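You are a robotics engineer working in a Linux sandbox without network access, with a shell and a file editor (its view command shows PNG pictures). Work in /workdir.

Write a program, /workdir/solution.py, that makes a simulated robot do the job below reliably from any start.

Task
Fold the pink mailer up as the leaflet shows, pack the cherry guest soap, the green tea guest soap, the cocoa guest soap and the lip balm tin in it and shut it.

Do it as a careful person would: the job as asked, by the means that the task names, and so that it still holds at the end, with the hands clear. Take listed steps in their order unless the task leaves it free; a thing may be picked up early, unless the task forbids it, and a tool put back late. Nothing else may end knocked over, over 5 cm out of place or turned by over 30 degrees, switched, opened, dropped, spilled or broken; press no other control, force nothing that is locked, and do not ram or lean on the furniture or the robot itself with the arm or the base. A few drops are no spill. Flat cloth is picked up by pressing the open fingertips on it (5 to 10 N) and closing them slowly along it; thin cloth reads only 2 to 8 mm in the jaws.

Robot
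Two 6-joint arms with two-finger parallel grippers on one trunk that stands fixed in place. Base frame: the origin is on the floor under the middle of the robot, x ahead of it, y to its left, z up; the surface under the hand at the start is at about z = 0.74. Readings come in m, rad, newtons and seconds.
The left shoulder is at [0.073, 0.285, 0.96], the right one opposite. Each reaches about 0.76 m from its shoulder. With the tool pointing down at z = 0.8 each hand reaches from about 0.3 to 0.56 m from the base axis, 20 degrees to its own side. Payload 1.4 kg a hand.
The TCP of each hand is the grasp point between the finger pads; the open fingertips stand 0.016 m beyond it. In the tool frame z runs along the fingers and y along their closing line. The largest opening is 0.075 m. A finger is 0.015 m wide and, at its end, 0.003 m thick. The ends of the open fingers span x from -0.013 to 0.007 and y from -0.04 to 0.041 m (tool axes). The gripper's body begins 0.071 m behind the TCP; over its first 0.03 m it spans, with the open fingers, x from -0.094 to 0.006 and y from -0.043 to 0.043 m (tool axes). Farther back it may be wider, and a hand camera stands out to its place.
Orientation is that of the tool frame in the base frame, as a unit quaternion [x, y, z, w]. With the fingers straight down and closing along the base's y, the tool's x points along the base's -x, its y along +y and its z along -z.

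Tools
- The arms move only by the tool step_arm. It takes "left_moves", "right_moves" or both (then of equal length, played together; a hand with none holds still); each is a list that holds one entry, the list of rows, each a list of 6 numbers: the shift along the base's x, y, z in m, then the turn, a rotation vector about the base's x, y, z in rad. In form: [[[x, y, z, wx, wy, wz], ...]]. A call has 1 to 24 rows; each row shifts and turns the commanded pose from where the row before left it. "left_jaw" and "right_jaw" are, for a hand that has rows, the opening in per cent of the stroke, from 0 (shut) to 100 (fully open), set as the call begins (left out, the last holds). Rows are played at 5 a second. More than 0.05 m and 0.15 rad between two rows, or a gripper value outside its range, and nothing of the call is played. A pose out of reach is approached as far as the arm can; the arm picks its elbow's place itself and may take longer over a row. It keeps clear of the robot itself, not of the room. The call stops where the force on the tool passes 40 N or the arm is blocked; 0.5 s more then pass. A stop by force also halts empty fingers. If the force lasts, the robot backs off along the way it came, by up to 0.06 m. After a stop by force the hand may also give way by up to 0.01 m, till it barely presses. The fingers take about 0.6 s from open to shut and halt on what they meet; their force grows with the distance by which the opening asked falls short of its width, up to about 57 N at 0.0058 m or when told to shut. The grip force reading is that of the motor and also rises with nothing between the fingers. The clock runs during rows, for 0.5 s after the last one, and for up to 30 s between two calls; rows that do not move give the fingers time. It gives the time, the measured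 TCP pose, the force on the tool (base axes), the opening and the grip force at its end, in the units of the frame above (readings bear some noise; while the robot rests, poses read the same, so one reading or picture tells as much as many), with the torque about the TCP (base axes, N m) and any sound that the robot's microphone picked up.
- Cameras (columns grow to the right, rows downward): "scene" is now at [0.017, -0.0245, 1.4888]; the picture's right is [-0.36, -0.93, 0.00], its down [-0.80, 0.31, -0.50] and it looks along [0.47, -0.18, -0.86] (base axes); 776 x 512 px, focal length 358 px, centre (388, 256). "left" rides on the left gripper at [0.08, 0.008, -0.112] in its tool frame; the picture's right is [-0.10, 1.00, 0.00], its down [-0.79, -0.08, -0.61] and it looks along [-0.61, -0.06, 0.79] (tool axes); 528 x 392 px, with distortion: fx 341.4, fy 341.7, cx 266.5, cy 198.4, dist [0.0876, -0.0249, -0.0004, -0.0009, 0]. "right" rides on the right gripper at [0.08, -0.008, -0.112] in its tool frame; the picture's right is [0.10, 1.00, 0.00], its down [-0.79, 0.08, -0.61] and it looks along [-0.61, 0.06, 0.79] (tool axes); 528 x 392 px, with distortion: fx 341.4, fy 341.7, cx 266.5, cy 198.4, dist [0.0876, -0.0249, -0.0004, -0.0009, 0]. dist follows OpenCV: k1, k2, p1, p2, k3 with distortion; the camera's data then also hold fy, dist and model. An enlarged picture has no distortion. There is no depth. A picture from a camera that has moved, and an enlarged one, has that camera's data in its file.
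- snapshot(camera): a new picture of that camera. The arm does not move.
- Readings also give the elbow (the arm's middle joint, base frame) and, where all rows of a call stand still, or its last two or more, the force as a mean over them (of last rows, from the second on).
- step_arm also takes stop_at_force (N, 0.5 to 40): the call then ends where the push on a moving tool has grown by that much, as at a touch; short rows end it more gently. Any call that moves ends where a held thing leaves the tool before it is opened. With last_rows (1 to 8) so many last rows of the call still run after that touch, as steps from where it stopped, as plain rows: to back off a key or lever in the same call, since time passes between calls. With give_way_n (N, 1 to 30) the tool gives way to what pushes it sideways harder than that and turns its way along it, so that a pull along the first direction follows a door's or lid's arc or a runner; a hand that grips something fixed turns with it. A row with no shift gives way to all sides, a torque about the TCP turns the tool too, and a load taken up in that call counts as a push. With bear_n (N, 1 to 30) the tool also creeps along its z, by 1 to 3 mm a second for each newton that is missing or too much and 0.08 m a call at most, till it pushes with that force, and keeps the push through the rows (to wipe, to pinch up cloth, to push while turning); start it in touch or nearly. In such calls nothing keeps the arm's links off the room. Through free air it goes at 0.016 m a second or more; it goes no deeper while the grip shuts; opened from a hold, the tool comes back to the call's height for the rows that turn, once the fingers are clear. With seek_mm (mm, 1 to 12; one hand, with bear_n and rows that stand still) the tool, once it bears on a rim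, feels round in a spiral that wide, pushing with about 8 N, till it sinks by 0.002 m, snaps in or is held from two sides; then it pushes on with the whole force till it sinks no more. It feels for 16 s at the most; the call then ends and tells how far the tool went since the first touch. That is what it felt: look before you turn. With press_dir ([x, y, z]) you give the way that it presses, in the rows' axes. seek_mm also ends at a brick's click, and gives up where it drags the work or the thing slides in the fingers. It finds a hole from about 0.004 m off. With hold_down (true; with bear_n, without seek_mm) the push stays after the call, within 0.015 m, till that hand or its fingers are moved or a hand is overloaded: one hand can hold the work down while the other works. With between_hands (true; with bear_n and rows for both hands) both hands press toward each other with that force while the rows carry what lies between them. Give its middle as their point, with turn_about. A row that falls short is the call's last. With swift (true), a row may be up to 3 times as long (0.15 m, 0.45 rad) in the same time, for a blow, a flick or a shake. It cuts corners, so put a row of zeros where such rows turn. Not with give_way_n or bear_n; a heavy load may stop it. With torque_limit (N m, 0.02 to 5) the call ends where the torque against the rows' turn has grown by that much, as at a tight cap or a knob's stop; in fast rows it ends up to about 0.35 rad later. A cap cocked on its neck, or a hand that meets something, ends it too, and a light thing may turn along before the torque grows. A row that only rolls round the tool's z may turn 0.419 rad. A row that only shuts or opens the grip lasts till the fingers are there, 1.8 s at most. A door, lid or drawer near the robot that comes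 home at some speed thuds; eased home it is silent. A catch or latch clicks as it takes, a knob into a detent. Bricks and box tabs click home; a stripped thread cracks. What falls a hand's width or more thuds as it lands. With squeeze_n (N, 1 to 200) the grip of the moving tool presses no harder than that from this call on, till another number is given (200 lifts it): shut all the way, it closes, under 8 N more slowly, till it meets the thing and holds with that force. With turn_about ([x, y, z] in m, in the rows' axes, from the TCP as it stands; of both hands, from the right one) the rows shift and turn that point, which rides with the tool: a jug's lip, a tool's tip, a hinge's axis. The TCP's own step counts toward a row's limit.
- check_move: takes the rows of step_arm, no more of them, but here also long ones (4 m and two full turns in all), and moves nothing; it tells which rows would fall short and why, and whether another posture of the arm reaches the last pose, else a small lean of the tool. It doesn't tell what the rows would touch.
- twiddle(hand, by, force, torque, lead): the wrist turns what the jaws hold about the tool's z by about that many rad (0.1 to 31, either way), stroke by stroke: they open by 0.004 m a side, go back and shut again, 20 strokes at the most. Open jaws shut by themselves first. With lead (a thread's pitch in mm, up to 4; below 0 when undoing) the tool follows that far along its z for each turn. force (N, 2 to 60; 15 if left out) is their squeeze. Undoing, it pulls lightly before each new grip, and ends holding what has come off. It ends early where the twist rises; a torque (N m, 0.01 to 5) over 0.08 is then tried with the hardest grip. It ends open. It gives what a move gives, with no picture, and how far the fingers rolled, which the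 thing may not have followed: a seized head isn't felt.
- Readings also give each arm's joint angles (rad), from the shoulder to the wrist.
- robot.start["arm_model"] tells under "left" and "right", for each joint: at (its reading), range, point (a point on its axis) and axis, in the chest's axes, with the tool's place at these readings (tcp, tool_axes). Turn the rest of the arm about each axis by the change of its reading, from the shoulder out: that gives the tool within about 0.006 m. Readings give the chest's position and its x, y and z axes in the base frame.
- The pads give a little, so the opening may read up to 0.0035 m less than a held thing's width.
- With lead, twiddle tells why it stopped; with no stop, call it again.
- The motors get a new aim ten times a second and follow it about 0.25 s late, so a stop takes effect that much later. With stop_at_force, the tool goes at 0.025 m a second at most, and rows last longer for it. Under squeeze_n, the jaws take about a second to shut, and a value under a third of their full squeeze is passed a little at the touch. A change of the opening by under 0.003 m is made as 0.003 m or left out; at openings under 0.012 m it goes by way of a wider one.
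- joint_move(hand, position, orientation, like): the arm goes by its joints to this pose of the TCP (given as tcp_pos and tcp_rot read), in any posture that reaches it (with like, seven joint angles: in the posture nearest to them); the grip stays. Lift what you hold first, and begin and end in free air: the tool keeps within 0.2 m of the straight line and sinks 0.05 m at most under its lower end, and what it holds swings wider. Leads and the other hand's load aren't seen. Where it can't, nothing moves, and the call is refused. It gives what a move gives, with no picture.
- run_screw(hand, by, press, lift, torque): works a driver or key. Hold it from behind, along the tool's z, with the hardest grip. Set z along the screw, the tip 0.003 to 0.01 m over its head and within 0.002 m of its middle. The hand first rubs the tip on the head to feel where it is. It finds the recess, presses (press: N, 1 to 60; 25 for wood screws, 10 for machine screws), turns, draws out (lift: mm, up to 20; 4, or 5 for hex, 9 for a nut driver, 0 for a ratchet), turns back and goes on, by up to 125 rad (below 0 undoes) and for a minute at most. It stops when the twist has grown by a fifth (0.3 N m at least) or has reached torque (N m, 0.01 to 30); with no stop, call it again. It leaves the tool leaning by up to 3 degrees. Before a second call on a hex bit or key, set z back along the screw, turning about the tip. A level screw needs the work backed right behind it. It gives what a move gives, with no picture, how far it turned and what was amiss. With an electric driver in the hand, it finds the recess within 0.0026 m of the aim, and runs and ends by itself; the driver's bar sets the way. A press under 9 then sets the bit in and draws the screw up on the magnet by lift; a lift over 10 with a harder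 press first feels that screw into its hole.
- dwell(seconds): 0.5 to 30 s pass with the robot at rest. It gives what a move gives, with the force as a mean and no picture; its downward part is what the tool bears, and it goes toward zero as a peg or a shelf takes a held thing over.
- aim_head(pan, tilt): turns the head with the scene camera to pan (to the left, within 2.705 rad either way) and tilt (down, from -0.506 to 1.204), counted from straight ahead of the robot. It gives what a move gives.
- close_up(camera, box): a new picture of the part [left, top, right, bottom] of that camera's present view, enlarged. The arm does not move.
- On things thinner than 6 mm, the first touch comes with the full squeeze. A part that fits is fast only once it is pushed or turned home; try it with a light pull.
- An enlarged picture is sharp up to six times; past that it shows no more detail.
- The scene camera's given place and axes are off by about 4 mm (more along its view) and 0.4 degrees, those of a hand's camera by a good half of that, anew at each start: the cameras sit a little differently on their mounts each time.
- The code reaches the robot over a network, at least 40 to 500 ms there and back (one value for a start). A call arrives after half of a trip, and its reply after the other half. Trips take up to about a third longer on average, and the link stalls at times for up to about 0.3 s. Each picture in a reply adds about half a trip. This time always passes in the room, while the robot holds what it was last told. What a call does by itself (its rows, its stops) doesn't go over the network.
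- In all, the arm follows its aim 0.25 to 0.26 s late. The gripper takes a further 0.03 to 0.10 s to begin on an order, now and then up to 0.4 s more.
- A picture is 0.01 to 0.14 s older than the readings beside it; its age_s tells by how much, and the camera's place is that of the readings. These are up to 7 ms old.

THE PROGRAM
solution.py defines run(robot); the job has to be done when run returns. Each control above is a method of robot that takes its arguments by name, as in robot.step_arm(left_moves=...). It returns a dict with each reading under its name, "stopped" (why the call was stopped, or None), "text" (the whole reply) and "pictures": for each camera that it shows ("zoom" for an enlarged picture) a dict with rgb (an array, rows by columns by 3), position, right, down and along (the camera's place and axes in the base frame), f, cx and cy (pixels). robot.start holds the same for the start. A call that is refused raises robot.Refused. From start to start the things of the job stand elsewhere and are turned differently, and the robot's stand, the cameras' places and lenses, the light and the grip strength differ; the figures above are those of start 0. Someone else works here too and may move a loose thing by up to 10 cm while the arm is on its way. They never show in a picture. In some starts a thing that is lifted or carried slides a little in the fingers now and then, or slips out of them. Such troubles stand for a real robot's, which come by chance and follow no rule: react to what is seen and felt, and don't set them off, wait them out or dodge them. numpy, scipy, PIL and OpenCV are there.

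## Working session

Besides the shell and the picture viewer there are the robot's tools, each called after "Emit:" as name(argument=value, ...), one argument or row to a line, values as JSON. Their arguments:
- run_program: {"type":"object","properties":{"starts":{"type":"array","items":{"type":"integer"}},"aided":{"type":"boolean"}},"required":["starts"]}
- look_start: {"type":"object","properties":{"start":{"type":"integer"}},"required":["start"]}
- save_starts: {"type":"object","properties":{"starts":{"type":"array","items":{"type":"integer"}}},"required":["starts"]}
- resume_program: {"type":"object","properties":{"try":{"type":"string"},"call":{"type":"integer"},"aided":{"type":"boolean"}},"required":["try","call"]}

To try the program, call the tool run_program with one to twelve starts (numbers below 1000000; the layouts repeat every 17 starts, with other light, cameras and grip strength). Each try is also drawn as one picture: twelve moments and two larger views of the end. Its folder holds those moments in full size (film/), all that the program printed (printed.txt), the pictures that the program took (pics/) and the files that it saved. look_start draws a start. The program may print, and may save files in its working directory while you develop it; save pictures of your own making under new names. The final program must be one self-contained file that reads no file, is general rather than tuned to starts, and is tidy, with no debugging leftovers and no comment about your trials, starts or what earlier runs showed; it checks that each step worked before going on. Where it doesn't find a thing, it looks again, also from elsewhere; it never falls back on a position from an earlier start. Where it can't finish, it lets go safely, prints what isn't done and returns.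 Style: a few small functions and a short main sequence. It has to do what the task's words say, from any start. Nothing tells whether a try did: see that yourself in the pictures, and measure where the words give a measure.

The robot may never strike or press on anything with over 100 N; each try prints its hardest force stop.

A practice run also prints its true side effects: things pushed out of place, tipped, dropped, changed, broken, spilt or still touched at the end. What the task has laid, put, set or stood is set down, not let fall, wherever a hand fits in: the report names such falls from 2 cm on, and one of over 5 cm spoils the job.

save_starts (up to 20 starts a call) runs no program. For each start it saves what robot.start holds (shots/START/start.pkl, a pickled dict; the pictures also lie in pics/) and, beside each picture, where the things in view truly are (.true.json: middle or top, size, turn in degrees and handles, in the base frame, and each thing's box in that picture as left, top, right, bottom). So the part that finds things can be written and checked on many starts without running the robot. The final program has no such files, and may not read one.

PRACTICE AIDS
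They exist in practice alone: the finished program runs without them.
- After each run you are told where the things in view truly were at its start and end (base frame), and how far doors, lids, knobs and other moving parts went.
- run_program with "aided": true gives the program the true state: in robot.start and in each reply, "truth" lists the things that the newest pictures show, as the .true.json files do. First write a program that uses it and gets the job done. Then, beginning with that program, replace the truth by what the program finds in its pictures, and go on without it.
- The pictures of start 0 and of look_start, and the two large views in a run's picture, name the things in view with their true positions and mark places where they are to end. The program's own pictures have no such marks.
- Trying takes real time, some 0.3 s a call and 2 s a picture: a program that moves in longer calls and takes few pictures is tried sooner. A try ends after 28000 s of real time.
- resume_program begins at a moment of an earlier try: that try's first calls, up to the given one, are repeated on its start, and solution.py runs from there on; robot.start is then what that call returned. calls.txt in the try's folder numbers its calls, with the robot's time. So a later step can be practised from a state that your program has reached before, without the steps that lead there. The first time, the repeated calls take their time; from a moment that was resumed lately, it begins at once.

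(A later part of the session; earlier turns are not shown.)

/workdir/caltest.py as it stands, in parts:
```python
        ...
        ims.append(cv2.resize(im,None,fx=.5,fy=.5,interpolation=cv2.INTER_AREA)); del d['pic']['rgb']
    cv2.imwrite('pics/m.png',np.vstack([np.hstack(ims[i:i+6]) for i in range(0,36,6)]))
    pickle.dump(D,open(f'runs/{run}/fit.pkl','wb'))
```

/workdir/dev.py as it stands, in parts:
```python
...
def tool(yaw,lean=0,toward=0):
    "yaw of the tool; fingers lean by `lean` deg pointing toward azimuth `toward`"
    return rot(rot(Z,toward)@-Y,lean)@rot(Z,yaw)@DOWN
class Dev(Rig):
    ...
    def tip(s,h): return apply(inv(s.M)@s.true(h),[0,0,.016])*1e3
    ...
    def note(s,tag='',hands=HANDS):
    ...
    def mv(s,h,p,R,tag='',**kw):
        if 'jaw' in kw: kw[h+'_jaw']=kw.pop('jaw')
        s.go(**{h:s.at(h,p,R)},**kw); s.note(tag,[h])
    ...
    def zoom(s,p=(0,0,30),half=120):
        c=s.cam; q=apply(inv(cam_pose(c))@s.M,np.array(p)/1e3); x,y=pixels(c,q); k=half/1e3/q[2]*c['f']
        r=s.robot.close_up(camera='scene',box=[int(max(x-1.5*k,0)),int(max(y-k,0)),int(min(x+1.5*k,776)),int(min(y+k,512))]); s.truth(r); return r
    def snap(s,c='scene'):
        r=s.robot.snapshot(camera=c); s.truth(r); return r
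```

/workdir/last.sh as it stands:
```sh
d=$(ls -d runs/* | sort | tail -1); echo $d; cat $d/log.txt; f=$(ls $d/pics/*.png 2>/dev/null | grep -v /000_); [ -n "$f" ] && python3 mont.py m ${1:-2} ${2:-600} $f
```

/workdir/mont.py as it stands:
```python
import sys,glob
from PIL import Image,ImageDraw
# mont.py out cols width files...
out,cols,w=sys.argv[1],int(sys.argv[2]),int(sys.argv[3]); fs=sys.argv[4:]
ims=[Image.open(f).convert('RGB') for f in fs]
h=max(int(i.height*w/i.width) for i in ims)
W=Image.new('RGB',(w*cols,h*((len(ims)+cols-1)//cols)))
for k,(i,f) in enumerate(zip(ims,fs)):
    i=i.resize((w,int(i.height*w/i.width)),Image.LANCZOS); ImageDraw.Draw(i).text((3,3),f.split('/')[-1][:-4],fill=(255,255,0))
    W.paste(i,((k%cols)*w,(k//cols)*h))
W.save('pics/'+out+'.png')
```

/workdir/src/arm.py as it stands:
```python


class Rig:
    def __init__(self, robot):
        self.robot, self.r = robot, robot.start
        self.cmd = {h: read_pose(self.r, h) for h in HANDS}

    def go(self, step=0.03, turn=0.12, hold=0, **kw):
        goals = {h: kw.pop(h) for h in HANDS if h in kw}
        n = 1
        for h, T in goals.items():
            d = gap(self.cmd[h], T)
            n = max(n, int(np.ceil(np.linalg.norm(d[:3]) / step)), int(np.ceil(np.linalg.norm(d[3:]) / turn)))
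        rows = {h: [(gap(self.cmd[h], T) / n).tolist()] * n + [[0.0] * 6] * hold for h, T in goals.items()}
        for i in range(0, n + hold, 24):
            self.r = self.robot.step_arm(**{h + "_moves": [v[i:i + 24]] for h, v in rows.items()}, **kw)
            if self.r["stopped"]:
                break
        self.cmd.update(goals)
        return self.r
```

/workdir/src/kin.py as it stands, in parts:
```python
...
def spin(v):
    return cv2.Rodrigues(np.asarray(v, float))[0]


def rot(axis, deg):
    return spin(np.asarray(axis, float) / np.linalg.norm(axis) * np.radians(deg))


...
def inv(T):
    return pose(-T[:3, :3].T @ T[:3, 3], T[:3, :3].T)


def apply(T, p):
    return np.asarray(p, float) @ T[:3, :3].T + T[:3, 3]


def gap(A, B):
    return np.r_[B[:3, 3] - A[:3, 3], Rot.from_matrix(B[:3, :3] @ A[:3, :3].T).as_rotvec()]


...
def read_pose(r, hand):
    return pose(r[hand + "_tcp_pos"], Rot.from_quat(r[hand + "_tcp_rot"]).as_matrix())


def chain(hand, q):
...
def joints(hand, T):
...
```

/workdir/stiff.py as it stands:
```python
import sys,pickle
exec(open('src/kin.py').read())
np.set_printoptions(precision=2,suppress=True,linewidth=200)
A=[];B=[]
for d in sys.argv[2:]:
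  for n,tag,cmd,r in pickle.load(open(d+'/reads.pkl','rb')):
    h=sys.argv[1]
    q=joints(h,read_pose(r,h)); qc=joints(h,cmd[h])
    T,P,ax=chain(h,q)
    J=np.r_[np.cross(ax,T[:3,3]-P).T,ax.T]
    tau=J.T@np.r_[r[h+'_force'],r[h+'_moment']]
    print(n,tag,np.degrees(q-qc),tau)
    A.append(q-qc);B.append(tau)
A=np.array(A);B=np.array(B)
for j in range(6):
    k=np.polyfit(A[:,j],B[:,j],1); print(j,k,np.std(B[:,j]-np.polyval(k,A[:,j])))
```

Emit:
resume_program(
  try="runs/007_start14",
  call=1,
  aided=true,
)

```text
start 14: the program ran to its end; ended at 30 s after 24 calls; force stops 0; side effects: none; picture: runs/015_start14/film.png
truly, at the start (base frame, m): pink mailer middle [0.412, -0.109, 0.741], turned -109.0 degrees; cherry guest soap middle [0.509, 0.232, 0.757], turned 64.0 degrees; pink mailer inside top [0.416, -0.11, 0.743], turned -109.0 degrees; green tea guest soap middle [0.419, 0.276, 0.757], turned 64.0 degrees; cocoa guest soap middle [0.371, -0.4, 0.757], turned -90.0 degrees; lip balm tin middle [0.471, -0.4, 0.757], turned -90.0 degrees; pink mailer right outer wall middle [0.367, -0.236, 0.741], turned to 0.0 degrees (shut 90.0, open 0.0); pink mailer right wall top middle [0.356, -0.269, 0.741], turned to 0.0 degrees (shut 90.0, open 0.0); pink mailer right inner wall middle [0.344, -0.302, 0.741], turned to 0.0 degrees (shut 90.0, open 0.0); pink mailer right back ear middle [0.458, -0.261, 0.741], turned to 0.0 degrees (shut 90.0, open 0.0); pink mailer right front ear middle [0.28, -0.199, 0.741], turned to -0.0 degrees (shut 90.0, open 0.0); sample board middle [0.421, -0.4, 0.744], turned -90.0 degrees; pink mailer back wall middle [0.502, -0.14, 0.741], turned to -0.0 degrees (shut 90.0, open 0.0); pink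 mailer front wall middle [0.322, -0.077, 0.741], turned to 0.0 degrees (shut 90.0, open 0.0); pink mailer right lid wing middle [0.554, -0.281, 0.741], turned to 0.0 degrees (shut 90.0, open 0.0); pink mailer left front ear middle [0.365, 0.044, 0.741], turned to -0.0 degrees (shut 90.0, open 0.0)
truly, at the end (base frame, m): pink mailer middle [0.406, -0.109, 0.742], turned -110.0 degrees; cherry guest soap middle [0.509, 0.232, 0.757], turned 64.0 degrees; pink mailer inside top [0.41, -0.11, 0.743], turned -110.0 degrees; green tea guest soap middle [0.419, 0.276, 0.757], turned 64.0 degrees; cocoa guest soap middle [0.371, -0.4, 0.757], turned -90.0 degrees; lip balm tin middle [0.471, -0.4, 0.757], turned -90.0 degrees; pink mailer front wall middle [0.316, -0.077, 0.742], turned to 0.0 degrees (shut 90.0, open 0.0); pink mailer right front ear middle [0.274, -0.199, 0.742], turned to 0.0 degrees (shut 90.0, open 0.0); pink mailer right outer wall middle [0.361, -0.236, 0.742], turned to 0.0 degrees (shut 90.0, open 0.0); pink mailer right wall top middle [0.349, -0.269, 0.742], turned to -0.0 degrees (shut 90.0, open 0.0); pink mailer left front ear middle [0.36, 0.044, 0.742], turned to 0.1 degrees (shut 90.0, open 0.0); pink mailer back wall middle [0.496, -0.141, 0.742], turned to -0.0 degrees (shut 90.0, open 0.0); pink mailer right inner wall middle [0.338, -0.301, 0.742], turned to 0.0 degrees (shut 90.0, open 0.0); pink mailer left outer wall middle [0.451, 0.018, 0.742], turned to 0.1 degrees (shut 90.0, open 0.0); pink mailer right back ear middle [0.452, -0.262, 0.742], turned to 0.0 degrees (shut 90.0, open 0.0); pink mailer left wall top middle [0.463, 0.051, 0.742], turned to 0.0 degrees (shut 90.0, open 0.0)
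truly, parts that move: pink mailer right outer wall turns from 90 (shut) to 0 (open) degrees: 0 at the start, 0 to 0 on the way, 0 at the end; pink mailer right wall top turns from 90 (shut) to 0 (open) degrees: 0 at the start, 0 to 0 on the way, -0 at the end; pink mailer right inner wall turns from 90 (shut) to 0 (open) degrees: 0 at the start, 0 to 0 on the way, 0 at the end; pink mailer right back ear turns from 90 (shut) to 0 (open) degrees: 0 at the start, 0 to 0 on the way, 0 at the end; pink mailer right front ear turns from 90 (shut) to 0 (open) degrees: -0 at the start, -0 to -0 on the way, 0 at the end; pink mailer back wall turns from 90 (shut) to 0 (open) degrees: -0 at the start, -0 to -0 on the way, -0 at the end; pink mailer front wall turns from 90 (shut) to 0 (open) degrees: 0 at the start, 0 to 8.8 on the way, 0 at the end; pink mailer right lid wing turns from 90 (shut) to 0 (open) degrees: 0 at the start, 0 to 0 on the way, 0 at the end
```

```bash
cd /workdir; d=$(ls -d runs/* | sort | tail -1); cat $d/log.txt; python3 mont.py m 3 500 $(ls $d/pics/*zoom*.png); python3 stiff.py right $d
```

```text
2  r[-97.5 -42.4  44.1] F[-2.6 -5.9  0.7] w75.0/0  M[0.412, -0.109, 0.741]-109.0,0
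3 down r[-95.7 -37.1  16.4] F[ 1.  -0.3  1.5] w75.0/0 
4 down r[-95.1 -36.4   7.9] F[0.5 0.5 1.3] w75.0/0 
5 down r[-95.2 -37.3   2.8] F[0.7 1.  2.1] w75.0/0 
6 down r[-94.6 -37.4  -0.3] F[ 0.4 -0.5  3.8] w75.0/0 
7 down r[-94.6 -37.5  -0.7] F[-1.3 -0.6 10.3] w75.0/0 
8 down r[-95.  -37.3  -1. ] F[-1.2 -3.5 14.8] w74.8/0 
10 close r[-94.  -37.1  -1.1] F[-2.2 -2.1 14.5] w63.1/1  M[0.411, -0.109, 0.742]-109.0,0
11 close r[-95.5 -37.3  -1.2] F[-2.2 -1.5 15. ] w60.0/5  M[0.412, -0.109, 0.742]-109.0,0
      [0.412, -0.109, 0.742] -109.0 0
13 arc3 r[-95.9 -37.3   1. ] F[-6.  -1.9 12.5] w60.0/5 F=3.9
     F=3.9 [0.412, -0.109, 0.742] -109.0 0
15 arc8 r[-95.6 -37.1   3.6] F[-4.8 -1.8 12. ] w60.0/4 F=8.8
     F=8.8 [0.412, -0.109, 0.742] -109.0 0
17 arc15 r[-87.1 -38.4   5.9] F[-4.8 -2.1 12.3] w42.8/0  M[0.41, -0.108, 0.742]-110.0,0
      [0.41, -0.108, 0.741] -110.0 0
19 arc22 r[-80.3 -36.2   4.2] F[ 1.5 -0.4  3.8] w11.8/0  M[0.407, -0.107, 0.742]-110.0,0
      [0.406, -0.107, 0.742] -110.0 0
21 arc30 r[-80.3 -35.9   3. ] F[-2.7 -3.1  4.4]  M[0.404, -0.106, 0.742]-110.0,0
      [0.404, -0.106, 0.742] -110.0 0
23 open r[-107.8  -35.4   23.3] F[-0.7  2.5  4.2] w74.5/0  M[0.405, -0.108, 0.742]-110.0,0
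24 up r[-94.4 -38.5  71.1] F[ 4.4  3.4 -2.5] w75.0/0  M[0.406, -0.109, 0.742]-110.0,0
      [0.406, -0.109, 0.742] -110.0 0
2  [-0.02 -0.95  0.72  0.31 -0.47  0.06] [-0.35  0.82  2.39  1.56  0.1   0.11]
3 down [ 0.16 -0.9  -0.13  0.52 -0.44  0.25] [-0.28 -0.43 -0.28  0.05  0.15 -0.08]
4 down [ 0.14 -0.79 -0.2   0.37 -0.43  0.23] [ 0.   -0.46 -0.41 -0.06 -0.01 -0.06]
5 down [ 0.14 -0.81 -0.09  0.4  -0.32  0.23] [-0.04 -0.78 -0.72 -0.13  0.    0.  ]
6 down [-0.02 -1.1  -0.18  0.79 -0.44  0.16] [-0.23 -1.02 -0.39  0.24 -0.03  0.03]
7 down [-0.04 -2.27 -0.47  2.35 -0.44  0.2 ] [ 0.16 -2.62 -0.78  0.84 -0.17  0.13]
8 down [ 0.02 -3.47 -0.74  3.93 -0.45  0.2 ] [-0.28 -3.35 -0.3   1.68 -0.03  0.07]
10 close [ 0.22 -3.17 -1.13  4.39 -0.02  0.46] [ 0.21 -3.71 -0.82  1.23 -0.08  0.1 ]
11 close [ 0.22 -3.07 -1.23  4.38 -0.14  0.39] [ 0.3  -4.   -1.15  1.08  0.02  0.13]
13 arc3 [ 1.03 -3.16 -0.47  3.32  1.08  1.15] [ 1.25 -3.01  0.01  1.47 -0.04  0.3 ]
15 arc8 [ 1.07 -2.95 -0.65  3.32  1.13  1.28] [ 0.99 -3.09 -0.23  1.34  0.01  0.24]
17 arc15 [ 0.22 -2.6  -0.83  2.58  0.62  0.72] [ 0.85 -2.97  0.12  1.82 -0.34  0.4 ]
19 arc22 [ 0.02 -1.99 -0.78  1.15  1.42  0.41] [-0.44 -1.24 -0.63  0.24  0.24  0.01]
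21 arc30 [ 0.12 -1.95  0.21 -0.57  1.07  0.22] [ 0.18 -0.59  0.99  1.29  0.02  0.18]
23 open [ 0.65 -0.65 -0.45  3.5  -3.38  0.92] [ 0.62 -1.46 -0.82  0.26 -0.6   0.1 ]
24 up [ 0.02  0.86  0.17 -0.61 -0.67  0.06] [-0.58  0.01 -1.51 -1.46  0.17 -0.21]
0 [73.5  -0.17] 0.2794782566954357
1 [59.71  0.14] 0.731958177084905
2 [58.    0.11] 0.7241801375409348
3 [16.01  0.19] 0.7097180324301224
4 [ 5.98 -0.03] 0.16030662192970532
5 [14.47 -0.02] 0.1103633554215644
```

```bash
cd /workdir; cat > solution.py <<'E'
exec(open('/workdir/dev.py').read())
def run(robot):
    g=Dev(robot,14,('015_start14',10))
    def at(a,w,z=0,uA=-55,v=-40):
        Rt=rot(Y,a); return np.array([uA,v,3+z])+Rt@[-w/2,0,0], Rt@tool(90)
    g.mv('right',*at(-2.5,64,-32,-62),'close',jaw=0,squeeze_n=10,hold=5)
    for a in (15,30):
        g.mv('right',*at(a,62,-32,-65),f'arc{a}',turn=.1)
    g.zoom((-100,-40,10),60); g.note('',[])
    g.mv('right',*at(38,62,-32,-65),f'arc{a}',turn=.1)
    g.zoom((-100,-40,10),60); g.note('',[])
    g.mv('right',*at(38,64,-10,-62),'open',jaw=100,hold=3)
    g.mv('right',*at(25,64,60,-62),'up')
    g.zoom((-100,-40,10),60); g.note('',[])
E
```

```text
(no output)
```

Emit:
resume_program(
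  try="runs/015_start14",
  call=10,
  aided=true,
)

```text
start 14: the program ran to its end; ended at 21 s after 9 calls; force stops 0; side effects: none; picture: runs/016_start14/film.png
truly, at the start (base frame, m): pink mailer middle [0.412, -0.109, 0.741], turned -109.0 degrees; cherry guest soap middle [0.509, 0.232, 0.757], turned 64.0 degrees; pink mailer inside top [0.416, -0.11, 0.743], turned -109.0 degrees; green tea guest soap middle [0.419, 0.276, 0.757], turned 64.0 degrees; cocoa guest soap middle [0.371, -0.4, 0.757], turned -90.0 degrees; lip balm tin middle [0.471, -0.4, 0.757], turned -90.0 degrees; pink mailer right outer wall middle [0.367, -0.236, 0.741], turned to 0.0 degrees (shut 90.0, open 0.0); pink mailer right wall top middle [0.356, -0.269, 0.741], turned to 0.0 degrees (shut 90.0, open 0.0); pink mailer right inner wall middle [0.344, -0.302, 0.741], turned to 0.0 degrees (shut 90.0, open 0.0); pink mailer right back ear middle [0.458, -0.261, 0.741], turned to 0.0 degrees (shut 90.0, open 0.0); pink mailer right front ear middle [0.28, -0.199, 0.741], turned to -0.0 degrees (shut 90.0, open 0.0); sample board middle [0.421, -0.4, 0.744], turned -90.0 degrees; pink mailer back wall middle [0.502, -0.14, 0.741], turned to -0.0 degrees (shut 90.0, open 0.0); pink mailer front wall middle [0.322, -0.077, 0.741], turned to 0.0 degrees (shut 90.0, open 0.0); pink mailer right lid wing middle [0.554, -0.281, 0.741], turned to 0.0 degrees (shut 90.0, open 0.0); pink mailer left front ear middle [0.365, 0.044, 0.741], turned to -0.0 degrees (shut 90.0, open 0.0)
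truly, at the end (base frame, m): pink mailer middle [0.412, -0.109, 0.742], turned -109.0 degrees; cherry guest soap middle [0.509, 0.232, 0.757], turned 64.0 degrees; pink mailer inside top [0.416, -0.111, 0.743], turned -109.0 degrees; green tea guest soap middle [0.419, 0.276, 0.757], turned 64.0 degrees; cocoa guest soap middle [0.371, -0.4, 0.757], turned -90.0 degrees; lip balm tin middle [0.471, -0.4, 0.757], turned -90.0 degrees; pink mailer front wall middle [0.323, -0.078, 0.749], turned to 14.7 degrees (shut 90.0, open 0.0); pink mailer right front ear middle [0.281, -0.2, 0.749], turned to 0.0 degrees (shut 90.0, open 0.0); pink mailer right outer wall middle [0.367, -0.237, 0.742], turned to 0.0 degrees (shut 90.0, open 0.0); pink mailer right wall top middle [0.356, -0.269, 0.742], turned to -0.0 degrees (shut 90.0, open 0.0); pink mailer left front ear middle [0.367, 0.043, 0.749], turned to 0.1 degrees (shut 90.0, open 0.0); pink mailer back wall middle [0.502, -0.141, 0.742], turned to -0.0 degrees (shut 90.0, open 0.0); pink mailer right inner wall middle [0.344, -0.302, 0.742], turned to -0.0 degrees (shut 90.0, open 0.0); pink mailer left outer wall middle [0.457, 0.018, 0.742], turned to 0.0 degrees (shut 90.0, open 0.0); pink mailer right back ear middle [0.458, -0.262, 0.742], turned to 0.0 degrees (shut 90.0, open 0.0); pink mailer left wall top middle [0.468, 0.051, 0.742], turned to 0.0 degrees (shut 90.0, open 0.0)
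truly, parts that move: pink mailer right outer wall turns from 90 (shut) to 0 (open) degrees: 0 at the start, 0 to 0 on the way, 0 at the end; pink mailer right wall top turns from 90 (shut) to 0 (open) degrees: 0 at the start, 0 to 0 on the way, -0 at the end; pink mailer right inner wall turns from 90 (shut) to 0 (open) degrees: 0 at the start, 0 to 0 on the way, -0 at the end; pink mailer right back ear turns from 90 (shut) to 0 (open) degrees: 0 at the start, 0 to 0 on the way, 0 at the end; pink mailer right front ear turns from 90 (shut) to 0 (open) degrees: -0 at the start, -0 to -0 on the way, 0 at the end; pink mailer back wall turns from 90 (shut) to 0 (open) degrees: -0 at the start, -0 to -0 on the way, -0 at the end; pink mailer front wall turns from 90 (shut) to 0 (open) degrees: 0 at the start, 0 to 39.9 on the way, 14.7 at the end; pink mailer right lid wing turns from 90 (shut) to 0 (open) degrees: 0 at the start, 0 to 0 on the way, 0 at the end
```

```bash
cd /workdir; d=$(ls -d runs/* | sort | tail -1); cat $d/log.txt; python3 mont.py m 3 500 $(ls $d/pics/*zoom*.png)
```

```text
11 close r[-96.8 -37.5  -1.6] F[-4.5 -2.8 20.6] w57.8/10  M[0.412, -0.109, 0.742]-109.0,0
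12 arc15 r[-95.9 -37.2   7.8] F[-5.  -2.4 17.2] w57.8/10 F=15.8 M[0.412, -0.109, 0.741]-109.0,0
13 arc30 r[-92.3 -36.9  16.8] F[-3.7 -1.4 13.4] w57.8/9 F=31.7
     F=31.7 [0.412, -0.109, 0.741] -109.0 0
15 arc30 r[-90.  -37.3  21.4] F[-3.8 -1.6 12.6] w57.8/9 F=39.9
     F=39.9 [0.412, -0.109, 0.741] -109.0 0
17 open r[-94.1 -37.6  27.1] F[-4.1 -2.3  3.9] w74.5/0 F=14.7 M[0.412, -0.109, 0.742]-109.0,0
18 up r[-91.3 -37.7  75.6] F[4.1 2.7 0.3] w74.7/0 F=14.7
     F=14.7 [0.412, -0.109, 0.742] -109.0 0
```

```bash
cd /workdir
cat > solution.py <<'E'
exec(open('/workdir/dev.py').read())
def run(robot):
    g=Dev(robot,14,('007_start14',1))
    rng=np.random.default_rng(0)
    for R in (tool(90),tool(0,25,60),tool(45,25,-40),tool(-45,20,120)):
        g.mv('right',(0,-60,50),R,jaw=0)
        g.mv('right',(0,-60,-20),R,step=.015)
        for i in range(9):
            R2=spin(rng.normal(0,.05,3))@R
            g.mv('right',np.array([0,-60,-26])+rng.uniform(-1,1,3)*[6,6,10],R2,hold=3)
        g.mv('right',(0,-60,50),R)
E
```

```text
(no output)
```

Emit:
resume_program(
  try="runs/007_start14",
  call=1,
  aided=true,
)

```text
start 14: the program ran to its end; ended at 79 s after 48 calls; force stops 0; side effects: none; picture: runs/017_start14/film.png
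truly, at the start (base frame, m): pink mailer middle [0.412, -0.109, 0.741], turned -109.0 degrees; cherry guest soap middle [0.509, 0.232, 0.757], turned 64.0 degrees; pink mailer inside top [0.416, -0.11, 0.743], turned -109.0 degrees; green tea guest soap middle [0.419, 0.276, 0.757], turned 64.0 degrees; cocoa guest soap middle [0.371, -0.4, 0.757], turned -90.0 degrees; lip balm tin middle [0.471, -0.4, 0.757], turned -90.0 degrees; pink mailer right outer wall middle [0.367, -0.236, 0.741], turned to 0.0 degrees (shut 90.0, open 0.0); pink mailer right wall top middle [0.356, -0.269, 0.741], turned to 0.0 degrees (shut 90.0, open 0.0); pink mailer right inner wall middle [0.344, -0.302, 0.741], turned to 0.0 degrees (shut 90.0, open 0.0); pink mailer right back ear middle [0.458, -0.261, 0.741], turned to 0.0 degrees (shut 90.0, open 0.0); pink mailer right front ear middle [0.28, -0.199, 0.741], turned to -0.0 degrees (shut 90.0, open 0.0); sample board middle [0.421, -0.4, 0.744], turned -90.0 degrees; pink mailer back wall middle [0.502, -0.14, 0.741], turned to -0.0 degrees (shut 90.0, open 0.0); pink mailer front wall middle [0.322, -0.077, 0.741], turned to 0.0 degrees (shut 90.0, open 0.0); pink mailer right lid wing middle [0.554, -0.281, 0.741], turned to 0.0 degrees (shut 90.0, open 0.0); pink mailer left front ear middle [0.365, 0.044, 0.741], turned to -0.0 degrees (shut 90.0, open 0.0)
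truly, at the end (base frame, m): pink mailer middle [0.439, -0.07, 0.741], turned -110.0 degrees; cherry guest soap middle [0.509, 0.232, 0.757], turned 64.0 degrees; pink mailer inside top [0.443, -0.071, 0.743], turned -110.0 degrees; green tea guest soap middle [0.419, 0.276, 0.757], turned 64.0 degrees; cocoa guest soap middle [0.371, -0.4, 0.757], turned -90.0 degrees; lip balm tin middle [0.471, -0.4, 0.757], turned -90.0 degrees; pink mailer right outer wall middle [0.393, -0.197, 0.742], turned to 0.0 degrees (shut 90.0, open 0.0); pink mailer right wall top middle [0.381, -0.23, 0.742], turned to -0.0 degrees (shut 90.0, open 0.0); pink mailer right back ear middle [0.484, -0.223, 0.742], turned to 0.0 degrees (shut 90.0, open 0.0); pink mailer back wall middle [0.529, -0.102, 0.742], turned to 0.0 degrees (shut 90.0, open 0.0); pink mailer right front ear middle [0.307, -0.159, 0.742], turned to 0.0 degrees (shut 90.0, open 0.0); pink mailer front wall middle [0.349, -0.038, 0.742], turned to 0.0 degrees (shut 90.0, open 0.0); pink mailer right inner wall middle [0.37, -0.262, 0.742], turned to -0.0 degrees (shut 90.0, open 0.0); pink mailer right lid wing middle [0.579, -0.243, 0.742], turned to 0.0 degrees (shut 90.0, open 0.0); pink mailer lid middle [0.617, -0.134, 0.742], turned to -0.0 degrees (shut 90.0, open 0.0); pink mailer left outer wall middle [0.485, 0.057, 0.741], turned to -0.0 degrees (shut 90.0, open 0.0)
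truly, parts that move: pink mailer right outer wall turns from 90 (shut) to 0 (open) degrees: 0 at the start, 0 to 0 on the way, 0 at the end; pink mailer right wall top turns from 90 (shut) to 0 (open) degrees: 0 at the start, 0 to 0 on the way, -0 at the end; pink mailer right inner wall turns from 90 (shut) to 0 (open) degrees: 0 at the start, 0 to 0 on the way, -0 at the end; pink mailer right back ear turns from 90 (shut) to 0 (open) degrees: 0 at the start, 0 to 0 on the way, 0 at the end; pink mailer right front ear turns from 90 (shut) to 0 (open) degrees: -0 at the start, -0 to -0 on the way, 0 at the end; pink mailer back wall turns from 90 (shut) to 0 (open) degrees: -0 at the start, -0 to -0 on the way, 0 at the end; pink mailer front wall turns from 90 (shut) to 0 (open) degrees: 0 at the start, 0 to 0 on the way, 0 at the end; pink mailer right lid wing turns from 90 (shut) to 0 (open) degrees: 0 at the start, 0 to 0 on the way, 0 at the end
```

```bash
cd /workdir; d=$(ls -d runs/* | sort | tail -1); cat > stiff2.py <<'E'
import sys,pickle
exec(open('src/kin.py').read())
np.set_printoptions(precision=2,suppress=True,linewidth=200)
A=[];B=[];C=[];D=[]
h='right'
for n,tag,cmd,r in pickle.load(open(sys.argv[1]+'/reads.pkl','rb')):
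    if h+'_mean force' not in r or r['stopped']: continue
    q=joints(h,read_pose(r,h)); qc=joints(h,cmd[h])
    T,P,ax=chain(h,q)
    J=np.r_[np.cross(ax,T[:3,3]-P).T,ax.T]
    G=np.linalg.inv(J.T)*(q-qc)
    A.append(G[:3]);B.append(r[h+'_mean force']);C.append(G[3:]);D.append(r[h+'_moment'])
A,B,C,D=map(np.array,(A,B,C,D))
k=np.linalg.lstsq(np.r_[A.reshape(-1,6),C.reshape(-1,6)*10],np.r_[B.ravel(),D.ravel()*10],rcond=None)[0]
print(k,np.std(A@k-B,0),np.std(C@k-D,0)); 
k=np.linalg.lstsq(A.reshape(-1,6),B.ravel(),rcond=None)[0];print(k,np.std(A@k-B,0))
print(np.c_[A@k,B,C@k,D][::3])
E
python3 stiff2.py $d; tail -12 $d/log.txt
```

```text
[51.99 41.64 -9.03 17.37  6.02  2.29] [3.16 1.85 1.41] [0.24 0.42 0.23]
[53.67 54.37 27.43 23.99  4.57 10.39] [1.61 0.75 0.87]
[[  2.11   0.51   8.83   3.41   1.07   9.53  -0.52   1.48  -0.14   0.05   0.03  -0.01]
 [  1.73   1.12  10.85   2.42   2.52  11.56  -0.73   1.52  -0.    -0.15  -0.11  -0.07]
 [ -0.4    0.29  14.51  -0.45   0.74  14.93  -0.42   1.38  -0.13   0.12  -0.14  -0.05]
 [ -9.09  -7.06  25.56 -11.37  -7.64  27.06  -0.91   0.39  -0.05  -0.11  -0.12  -0.01]
 [ -6.58  -6.34  18.96  -6.67  -6.17  18.52  -0.74   0.47  -0.02  -0.05   0.04  -0.03]
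 [ -4.12  -2.09  10.56  -3.02  -1.24  10.16  -0.53   0.06   0.02  -0.07   0.03   0.05]
 [ -6.56  -5.02   9.05  -5.07  -3.28   8.82   1.33  -1.01   0.69   0.06  -0.12   0.07]
 [ -6.31  -1.27  11.87  -5.83  -1.25  11.89   0.47  -0.28   0.21   0.07  -0.16   0.04]
 [  1.48   5.24  12.27   2.52   5.95  12.57  -1.33   1.85  -0.69  -0.2   -0.01   0.08]
 [ -4.7   -4.87  13.89  -6.59  -4.07  13.26  -0.62   0.17  -0.01  -0.14  -0.17   0.  ]
 [ -0.98  -5.85  10.69  -1.72  -5.97  11.32  -0.2    0.81   0.31  -0.11  -0.12  -0.04]
 [ -3.92  -3.96   6.72  -0.58  -4.53   7.5    0.01  -0.47  -0.33  -0.01  -0.12   0.  ]]
38  r[ -2.3 -62.5  46.4] F[ 7.3  2.2 -2.3] 
39  r[  3.7 -59.3   2.8] F[-1.5 -3.6 10.7] 
40  r[  3.8 -59.9   2.3] F[-3.3 -5.9 13.2] 
41  r[  3.2 -59.8   3.8] F[-2.8 -4.5  9.4]  M[0.434, -0.088, 0.741]-109.0,0
42  r[  5.5 -59.1   2.9] F[ 3.3 -5.8 13.1]  M[0.434, -0.087, 0.741]-110.0,0
43  r[  5.2 -59.    2.4] F[ 0.1 -6.5 11.5]  M[0.435, -0.081, 0.741]-110.0,0
44  r[  5.1 -59.1   3.2] F[-4.6 -2.6  7. ] 
45  r[  4.5 -59.    2.9] F[ 3.5 -5.9 12.6]  M[0.437, -0.079, 0.741]-110.0,0
46  r[  5.1 -58.6   2.9] F[ 0.4 -4.6  7.8]  M[0.437, -0.077, 0.741]-110.0,0
47  r[  4.  -58.7   2.9] F[ 3.9 -5.9 14.8]  M[0.439, -0.071, 0.741]-110.0,0
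48  r[  5.4 -58.3   3.8] F[-5.  -5.1  7.7]  M[0.439, -0.07, 0.741]-110.0,0
49  r[  2.8 -58.6  48.3] F[ 4.2  1.9 -1.9] 
```

```bash
cd /workdir; cat > stiff2.py <<'E'
import sys,pickle
exec(open('src/kin.py').read())
np.set_printoptions(precision=2,suppress=True,linewidth=200)
A=[];B=[];D=[]
h='right'
for d in sys.argv[1:]:
  for n,tag,cmd,r in pickle.load(open(d+'/reads.pkl','rb')):
    if r['stopped'] or np.linalg.norm(gap(cmd[h],read_pose(r,h)))<1e-9 or r[h+'_width']>.01: continue
    q=joints(h,read_pose(r,h)); qc=joints(h,cmd[h])
    T,P,ax=chain(h,q)
    J=np.r_[np.cross(ax,T[:3,3]-P).T,ax.T]
    F=np.array(r.get(h+'_mean force',r[h+'_force']))
    A.append(np.degrees(q-qc));B.append(J.T@np.r_[F,r[h+'_moment']]);D.append(J.T@np.r_[F,np.cross(T[:3,2]*.016,F)])
A,B,D=map(np.array,(A,B,D))
im=np.full((600,900,3),255,np.uint8)
for j in range(6):
    for nm,Y_ in (('read',B),('tip',D)):
        k=np.polyfit(Y_[:,j],A[:,j],1); print(j,nm,'K',57.3/k[0],'off',k[1],'sd deg',np.std(A[:,j]-np.polyval(k,Y_[:,j])),'range',np.ptp(A[:,j]),np.ptp(Y_[:,j]))
    ox,oy=j%3*300+150,j//3*300+150
    cv2.rectangle(im,(ox-150,oy-150),(ox+150,oy+150),(0,0,0)); cv2.line(im,(ox-150,oy),(ox+150,oy),(200,200,200));cv2.line(im,(ox,oy-150),(ox,oy+150),(200,200,200))
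    sx=140/abs(D[:,j]).max(); sy=140/abs(A[:,j]).max()
    cv2.putText(im,f'{abs(D[:,j]).max():.1f}Nm {abs(A[:,j]).max():.1f}deg',(ox-140,oy+140),0,.5,(0,0,0))
    for a,b in zip(A[:,j],D[:,j]): cv2.circle(im,(int(ox+b*sx),int(oy-a*sy)),2,(255,0,0),-1)
cv2.imwrite('pics/m.png',im)
E
python3 stiff2.py runs/017_start14
```

```text
0 read K 86.61787569553705 off -0.11422028545459263 sd deg 0.3568316530000441 range 2.907707832129573 4.654749000000001
0 tip K 88.20920413179255 off -0.10701148762704579 sd deg 0.3785077414815022 range 2.907707832129573 4.604558201917764
1 read K 87.18479251209945 off -0.6881434649241537 sd deg 0.8719503346617146 range 7.423274108205928 7.417125291986296
1 tip K 91.3180422946088 off -0.8206291055452093 sd deg 0.9319080218185839 range 7.423274108205928 7.349386047430053
2 read K 123.39099512227595 off -0.022024205243436828 sd deg 0.4140738336688092 range 3.501498125473982 6.2517514334890585
2 tip K 132.610556309886 off -0.07550619965899485 sd deg 0.4266926939165632 range 3.501498125473982 6.497498879537686
3 read K 88.77407798636312 off 2.5409564039024355 sd deg 1.8423238212253479 range 8.159801949731989 3.9332509099153308
3 tip K 109.29968364783345 off 2.5889882769217376 sd deg 1.8594332980993937 range 8.159801949731989 4.332643733441822
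4 read K 12.966290509617396 off -0.10066232178649549 sd deg 1.1393678988386091 range 9.012203254222037 1.7393216748783056
4 tip K 15.698020453818076 off 0.06703088527767957 sd deg 1.3689865971631376 range 9.012203254222037 1.9407938110258844
5 read K 24.218250849522704 off -0.1520495594721433 sd deg 0.5789921976407507 range 3.199004347029975 0.655618160927828
5 tip K 28.933229321875295 off -0.19147349964951366 sd deg 0.6082134677772305 range 3.199004347029975 0.6397719856996916
```

View /workdir/pics/m.png

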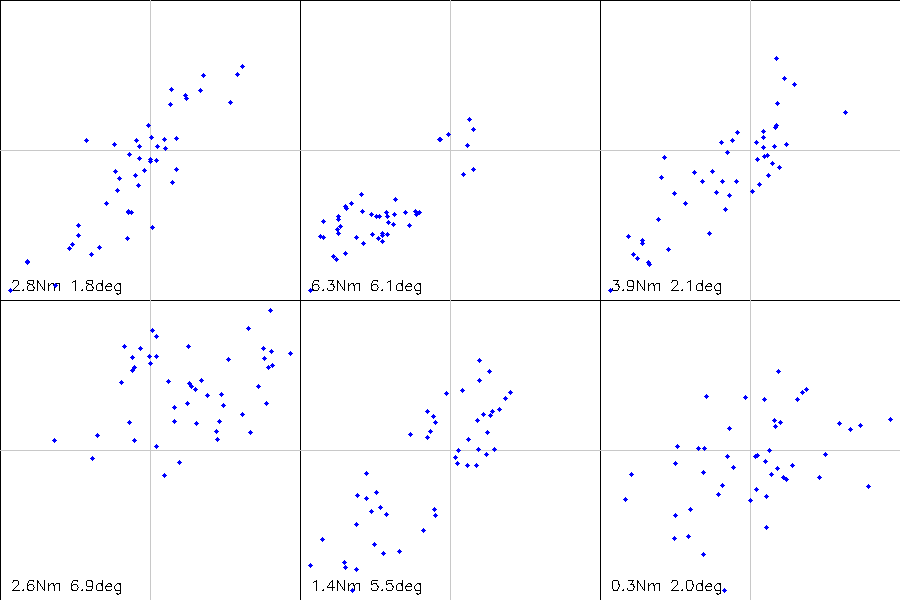

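```bash
cd /workdir; cat > stiff3.py <<'E'
import sys,pickle
from scipy.optimize import least_squares
exec(open('src/kin.py').read())
np.set_printoptions(precision=2,suppress=True,linewidth=200)
S=[]
h='right'
for d in sys.argv[1:]:
  for n,tag,cmd,r in pickle.load(open(d+'/reads.pkl','rb')):
    if r['stopped'] or np.linalg.norm(gap(cmd[h],read_pose(r,h)))<1e-9 or r[h+'_width']>.01: continue
    q=joints(h,read_pose(r,h)); qc=joints(h,cmd[h])
    T,P,ax=chain(h,q)
    J=np.cross(ax,apply(T,[0,0,.016])-P)
    S.append((q-qc,J,np.array(r.get(h+'_mean force',r[h+'_force']))))
sd=np.radians([.3,.6,.4,.5,.5,.3])
def res(x,show=0):
    K=np.r_[80,80,80,np.exp(x[:3])]; out=[]
    for dq,J,F in S:
        A=J/K[:,None]/sd[:,None]; b=(dq-np.radians(x[3:9]))/sd
        f=np.linalg.lstsq(A,b,rcond=None)[0]; out.append(np.r_[A@f-b,(f-F)/4])
        if show: print(f,F,np.degrees((A@f-b)*sd))
    return np.ravel(out)
o=least_squares(res,np.r_[np.log([10,10,10]),np.zeros(6)]); print(np.exp(o.x[:3]),o.x[3:],o.cost); r=res(o.x).reshape(-1,9); print(r.std(0)*np.r_[np.degrees(sd),4,4,4])
S=S[::3]; res(o.x,1)
E
python3 stiff3.py runs/017_start14
```

```text
[5.91 9.86 7.05] [ 0.09 -0.47  0.38 -1.7  -0.3  -0.04] 192.9870330976382
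[0.3  0.79 0.59 0.14 0.3  0.35 3.67 1.94 1.77]
[-0.69 -0.59  1.06] [-6.3 -3.4  0.4] [ 0.36  0.24 -0.08  0.08  0.09 -0.23]
[-0.32 -0.74 16.43] [-5.82 -0.16 18.57] [-0.72  0.4  -0.38 -0.03 -0.31  0.27]
[-0.61 -0.33 13.58] [ 1.    2.51 12.63] [-0.63 -1.19  0.79 -0.27 -0.05  0.58]
[-0.62 -0.04 13.21] [ 1.82  3.7  12.78] [-0.63 -0.58  0.34 -0.03 -0.44 -0.04]
[-0.96 -0.9   0.72] [ 4.3 -0.4 -0.8] [-0.1  -0.97  0.93 -0.09  0.15  0.26]
[-5.62 -7.27 20.76] [-3.07 -6.04 19.74] [ 0.19 -0.56  0.28 -0.08 -0.06 -0.22]
[-2.26 -4.15 11.74] [-6.31 -3.88 11.63] [ 0.1   0.32 -0.7   0.24  0.5   0.5 ]
[-4.33 -5.93 14.54] [-0.99 -4.45 12.13] [ 0.06 -0.65  0.67 -0.03  0.3   0.32]
[-0.59 -0.6  -1.41] [-1.4 -2.3 -0.6] [ 0.37  1.04 -0.33  0.03  0.03 -0.27]
[-1.7   1.91 12.09] [ 0.74  4.8  11.98] [ 0.14 -0.63  0.69 -0.1  -0.33 -0.47]
[-0.99  2.56 11.82] [ 0.78  5.49 10.12] [-0.24 -1.26  0.71 -0.09 -0.48 -0.32]
[-0.88  2.03  7.57] [-5.07  0.86  6.63] [-0.26  0.18 -0.43  0.04 -0.43 -0.25]
[-0.94 -0.81 -0.4 ] [ 7.6 -0.3 -2.3] [-0.13 -0.72  0.81 -0.09 -0.09  0.06]
[-0.87 -4.73  7.85] [-4.43 -3.08 10.66] [-0.21  0.91  0.04 -0.26 -0.47 -0.56]
[ 0.02 -1.89  4.7 ] [-4.53 -0.56  6.56] [-0.14  1.08 -0.44 -0.07 -0.23 -0.28]
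[-1.02 -8.15 14.74] [ 1.82 -6.78 15.49] [-0.08 -0.24  0.53 -0.27 -0.21 -0.39]
```

```bash
cd /workdir
cat >> dev.py <<'E'
K=np.array([80,80,80,10,10,10.]); FR=np.radians([.3,.8,.5,.5,.4,.3])
def jac(h,q):
    T,P,ax=chain(h,q); return np.cross(ax,apply(T,[0,0,.016])-P)
def _q(s,h): return joints(h,read_pose(s.r,h))
def _lag(s,h): return joints(h,s.cmd[h])-s.q(h)
def _push(s,h):
    return np.linalg.lstsq(jac(h,s.q(h))/(K*FR)[:,None],s.lag(h)/FR,rcond=None)[0]@s.M[:3,:3]
def _goq(s,h,q,tag='',**kw):
    if 'jaw' in kw: kw[h+'_jaw']=kw.pop('jaw')
    s.go(**{h:chain(h,q)[0]},**kw); s.note(tag+f' P{s.push(h)}',[h])
def _press(s,h,F,tag='press',q=None,**kw):
    q=s.q(h) if q is None else q
    s.goq(h,q+jac(h,q)@(s.M[:3,:3]@F)/K,tag,**kw)
def _servo(s,h,p,R,tag='',n=1,cap=12,**kw):
    for i in range(n):
        s.goq(h,joints(h,s.at(h,p,R))+s.lag(h)*(1 if i else .9),tag,**kw)
        if np.linalg.norm(s.push(h))>cap: return False
        if np.linalg.norm(s.tip(h)-p)<1.5: break
    return True
def _hold(s,h,p,R,N=20,jaw=0,up=80):
    s.mv(h,(*p,up),R,jaw=jaw); s.mv(h,(*p,8),R); s.press(h,[0,0,-6],q=joints(h,s.at(h,(*p,0),R))); s.press(h,[0,0,-N])
def _look(s,p=(0,0,30),half=130): s.zoom(p,half); s.note('',[])
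for k in 'q lag push goq press servo hold look'.split(): setattr(Dev,k,globals()['_'+k])
def sn(a): return np.sin(np.radians(a))
def cs(a): return np.cos(np.radians(a))
E
sed -i "s/o=f\"{s.robot.n} {tag} \"+' '.join(f\"{h\[0\]}{s.tip(h)} F{np.array(s.r\[h+'_force'\])@s.M\[:3,:3\]}\"/o=f\"{s.robot.n} {tag} \"+' '.join(f\"{h[0]}{s.tip(h)}\"/" dev.py; grep -n 'robot.n} {tag}' dev.py
cat > solution.py <<'E'
exec(open('/workdir/dev.py').read())
def run(robot):
    g=Dev(robot,14,('016_start14',19))
    R=tool(90,45,30)
    g.mv('right',(-140,-50,70),R,jaw=0,squeeze_n=200)
    g.hold('left',(10,70),tool(-30,30,-70))
    g.mv('right',(-140,-50,12),R); g.servo('right',(-135,-50,6),R,n=2); g.servo('right',(-118,-50,6),R)
    for a in (20,35,50,65,80,95,105,115):
        g.servo('right',(-64-50*cs(a)-3*sn(a),-50,3+50*sn(a)-3*cs(a)),tool(90,45-a/115*15,30),f'a{a}',n=3 if a==115 else 1)
    g.look()
    g.mv('right',(-100,-50,60),R);g.mv('right',(-120,-50,100),R)
    g.look()
E
```

```text
44:        o=f"{s.robot.n} {tag} "+' '.join(f"{h[0]}{s.tip(h)}"+(f" w{s.r[h+'_width']*1e3:.1f}/{s.r[h+'_finger_force']:.0f}" if s.r[h+'_width']>1e-3 else '') for h in hands)
```

Emit:
resume_program(
  try="runs/016_start14",
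  call=19,
  aided=true,
)

```text
start 14: the program crashed; ended at 30 s after 6 calls; force stops 0; side effects: mailer is still touched; picture: runs/018_start14/film.png
truly, at the start (base frame, m): pink mailer middle [0.412, -0.109, 0.741], turned -109.0 degrees; cherry guest soap middle [0.509, 0.232, 0.757], turned 64.0 degrees; pink mailer inside top [0.416, -0.11, 0.743], turned -109.0 degrees; green tea guest soap middle [0.419, 0.276, 0.757], turned 64.0 degrees; cocoa guest soap middle [0.371, -0.4, 0.757], turned -90.0 degrees; lip balm tin middle [0.471, -0.4, 0.757], turned -90.0 degrees; pink mailer right outer wall middle [0.367, -0.236, 0.741], turned to 0.0 degrees (shut 90.0, open 0.0); pink mailer right wall top middle [0.356, -0.269, 0.741], turned to 0.0 degrees (shut 90.0, open 0.0); pink mailer right inner wall middle [0.344, -0.302, 0.741], turned to 0.0 degrees (shut 90.0, open 0.0); pink mailer right back ear middle [0.458, -0.261, 0.741], turned to 0.0 degrees (shut 90.0, open 0.0); pink mailer right front ear middle [0.28, -0.199, 0.741], turned to -0.0 degrees (shut 90.0, open 0.0); sample board middle [0.421, -0.4, 0.744], turned -90.0 degrees; pink mailer back wall middle [0.502, -0.14, 0.741], turned to -0.0 degrees (shut 90.0, open 0.0); pink mailer front wall middle [0.322, -0.077, 0.741], turned to 0.0 degrees (shut 90.0, open 0.0); pink mailer right lid wing middle [0.554, -0.281, 0.741], turned to 0.0 degrees (shut 90.0, open 0.0); pink mailer left front ear middle [0.365, 0.044, 0.741], turned to -0.0 degrees (shut 90.0, open 0.0)
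truly, at the end (base frame, m): pink mailer middle [0.412, -0.109, 0.741], turned -109.0 degrees; cherry guest soap middle [0.509, 0.232, 0.757], turned 64.0 degrees; pink mailer inside top [0.416, -0.111, 0.743], turned -109.0 degrees; green tea guest soap middle [0.419, 0.276, 0.757], turned 64.0 degrees; cocoa guest soap middle [0.371, -0.4, 0.757], turned -90.0 degrees; lip balm tin middle [0.471, -0.4, 0.757], turned -90.0 degrees; pink mailer left outer wall middle [0.457, 0.018, 0.742], turned to 0.0 degrees (shut 90.0, open 0.0); pink mailer left wall top middle [0.468, 0.051, 0.742], turned to 0.0 degrees (shut 90.0, open 0.0); pink mailer front wall middle [0.323, -0.078, 0.749], turned to 14.7 degrees (shut 90.0, open 0.0); pink mailer left back ear middle [0.544, -0.019, 0.742], turned to 0.0 degrees (shut 90.0, open 0.0); pink mailer left front ear middle [0.367, 0.043, 0.749], turned to 0.1 degrees (shut 90.0, open 0.0); pink mailer right front ear middle [0.281, -0.2, 0.749], turned to 0.0 degrees (shut 90.0, open 0.0); pink mailer back wall middle [0.502, -0.141, 0.741], turned to -0.0 degrees (shut 90.0, open 0.0); pink mailer left inner wall middle [0.48, 0.083, 0.742], turned to 0.0 degrees (shut 90.0, open 0.0); pink mailer right outer wall middle [0.367, -0.237, 0.742], turned to 0.0 degrees (shut 90.0, open 0.0); pink mailer left lid wing middle [0.63, -0.064, 0.742], turned to 0.0 degrees (shut 90.0, open 0.0)
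truly, parts that move: pink mailer right outer wall turns from 90 (shut) to 0 (open) degrees: 0 at the start, 0 to 0 on the way, 0 at the end; pink mailer right wall top turns from 90 (shut) to 0 (open) degrees: 0 at the start, 0 to 0 on the way, -0 at the end; pink mailer right inner wall turns from 90 (shut) to 0 (open) degrees: 0 at the start, 0 to 0 on the way, -0 at the end; pink mailer right back ear turns from 90 (shut) to 0 (open) degrees: 0 at the start, 0 to 0 on the way, 0 at the end; pink mailer right front ear turns from 90 (shut) to 0 (open) degrees: -0 at the start, -0 to -0 on the way, 0 at the end; pink mailer back wall turns from 90 (shut) to 0 (open) degrees: -0 at the start, -0 to -0 on the way, -0 at the end; pink mailer front wall turns from 90 (shut) to 0 (open) degrees: 0 at the start, 0 to 39.9 on the way, 14.7 at the end; pink mailer right lid wing turns from 90 (shut) to 0 (open) degrees: 0 at the start, 0 to 0 on the way, 0 at the end
Traceback (most recent call last):
  File "solution.py", line 7, in run
    g.mv('right',(-140,-50,12),R); g.servo('right',(-135,-50,6),R,n=2); g.servo('right',(-118,-50,6),R)
    ~~~~^^^^^^^^^^^^^^^^^^^^^^^^^
  File "<string>", line 58, in mv
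  File "<string>", line 55, in note
Exception: out of reach
```

```bash
cd /workdir; sh last.sh
```

```text
runs/018_start14
20  r[-141.6  -47.4   72.6] F=14.7 M[0.412, -0.109, 0.742]-109.0,0
21  l[ 4.2 68.6 83.3] F=14.7
22  l[12.3 68.6 17.7] F=14.7
23 press P[ 0.8 -0.7 -6.1] l[ 5.3 71.7  3. ] F=14.7 M[0.412, -0.109, 0.741]-109.0,0
24 press P[ -0.2   0.3 -18.7] l[ 2.3 72.8 -0.1] F=14.7
25  r[-141.2  -49.1   58.2] F=14.7 [right hand out of reach, approached as far as the arm can: row 1 (row 1: the arm would meet the robot's body; short by 0.015 m and 0.0 rad)]
```

```bash
cd /workdir; cat >> dev.py <<'E'
def _ff(s,h,p,R,F,tag='',**kw): s.press(h,np.array(F,float),tag,q=joints(h,s.at(h,p,R)),**kw)
Dev.ff=_ff
E
cat > solution.py <<'E'
exec(open('/workdir/dev.py').read())
def run(robot):
    g=Dev(robot,14,('018_start14',24))
    R=tool(90,15,20)
    g.mv('right',(-140,-50,12),R); g.servo('right',(-135,-50,5),R,n=2)
    for a in (15,25,35,50,65,80,95,105,115):
        e=np.array([-64-63*cs(a)-3,-50,1.5+63*sn(a)])+R[:,2]*13 if a<75 else np.array([-64-50*cs(a)-3.5*sn(a),-50,1.5+50*sn(a)-3.5*cs(a)])
        F=np.array([cs(a),0,-sn(a)])*max(0,5-a/15)+np.array([sn(a),0,cs(a)])*(3 if a>15 else 0)
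        g.ff('right',e,R,F,f'a{a} {e} {F}')
        g.snap(); g.note('',[])
    g.look()
    g.mv('right',(-100,-50,60),R);g.mv('right',(-120,-50,100),R)
    g.look()
E
```

```text
(no output)
```

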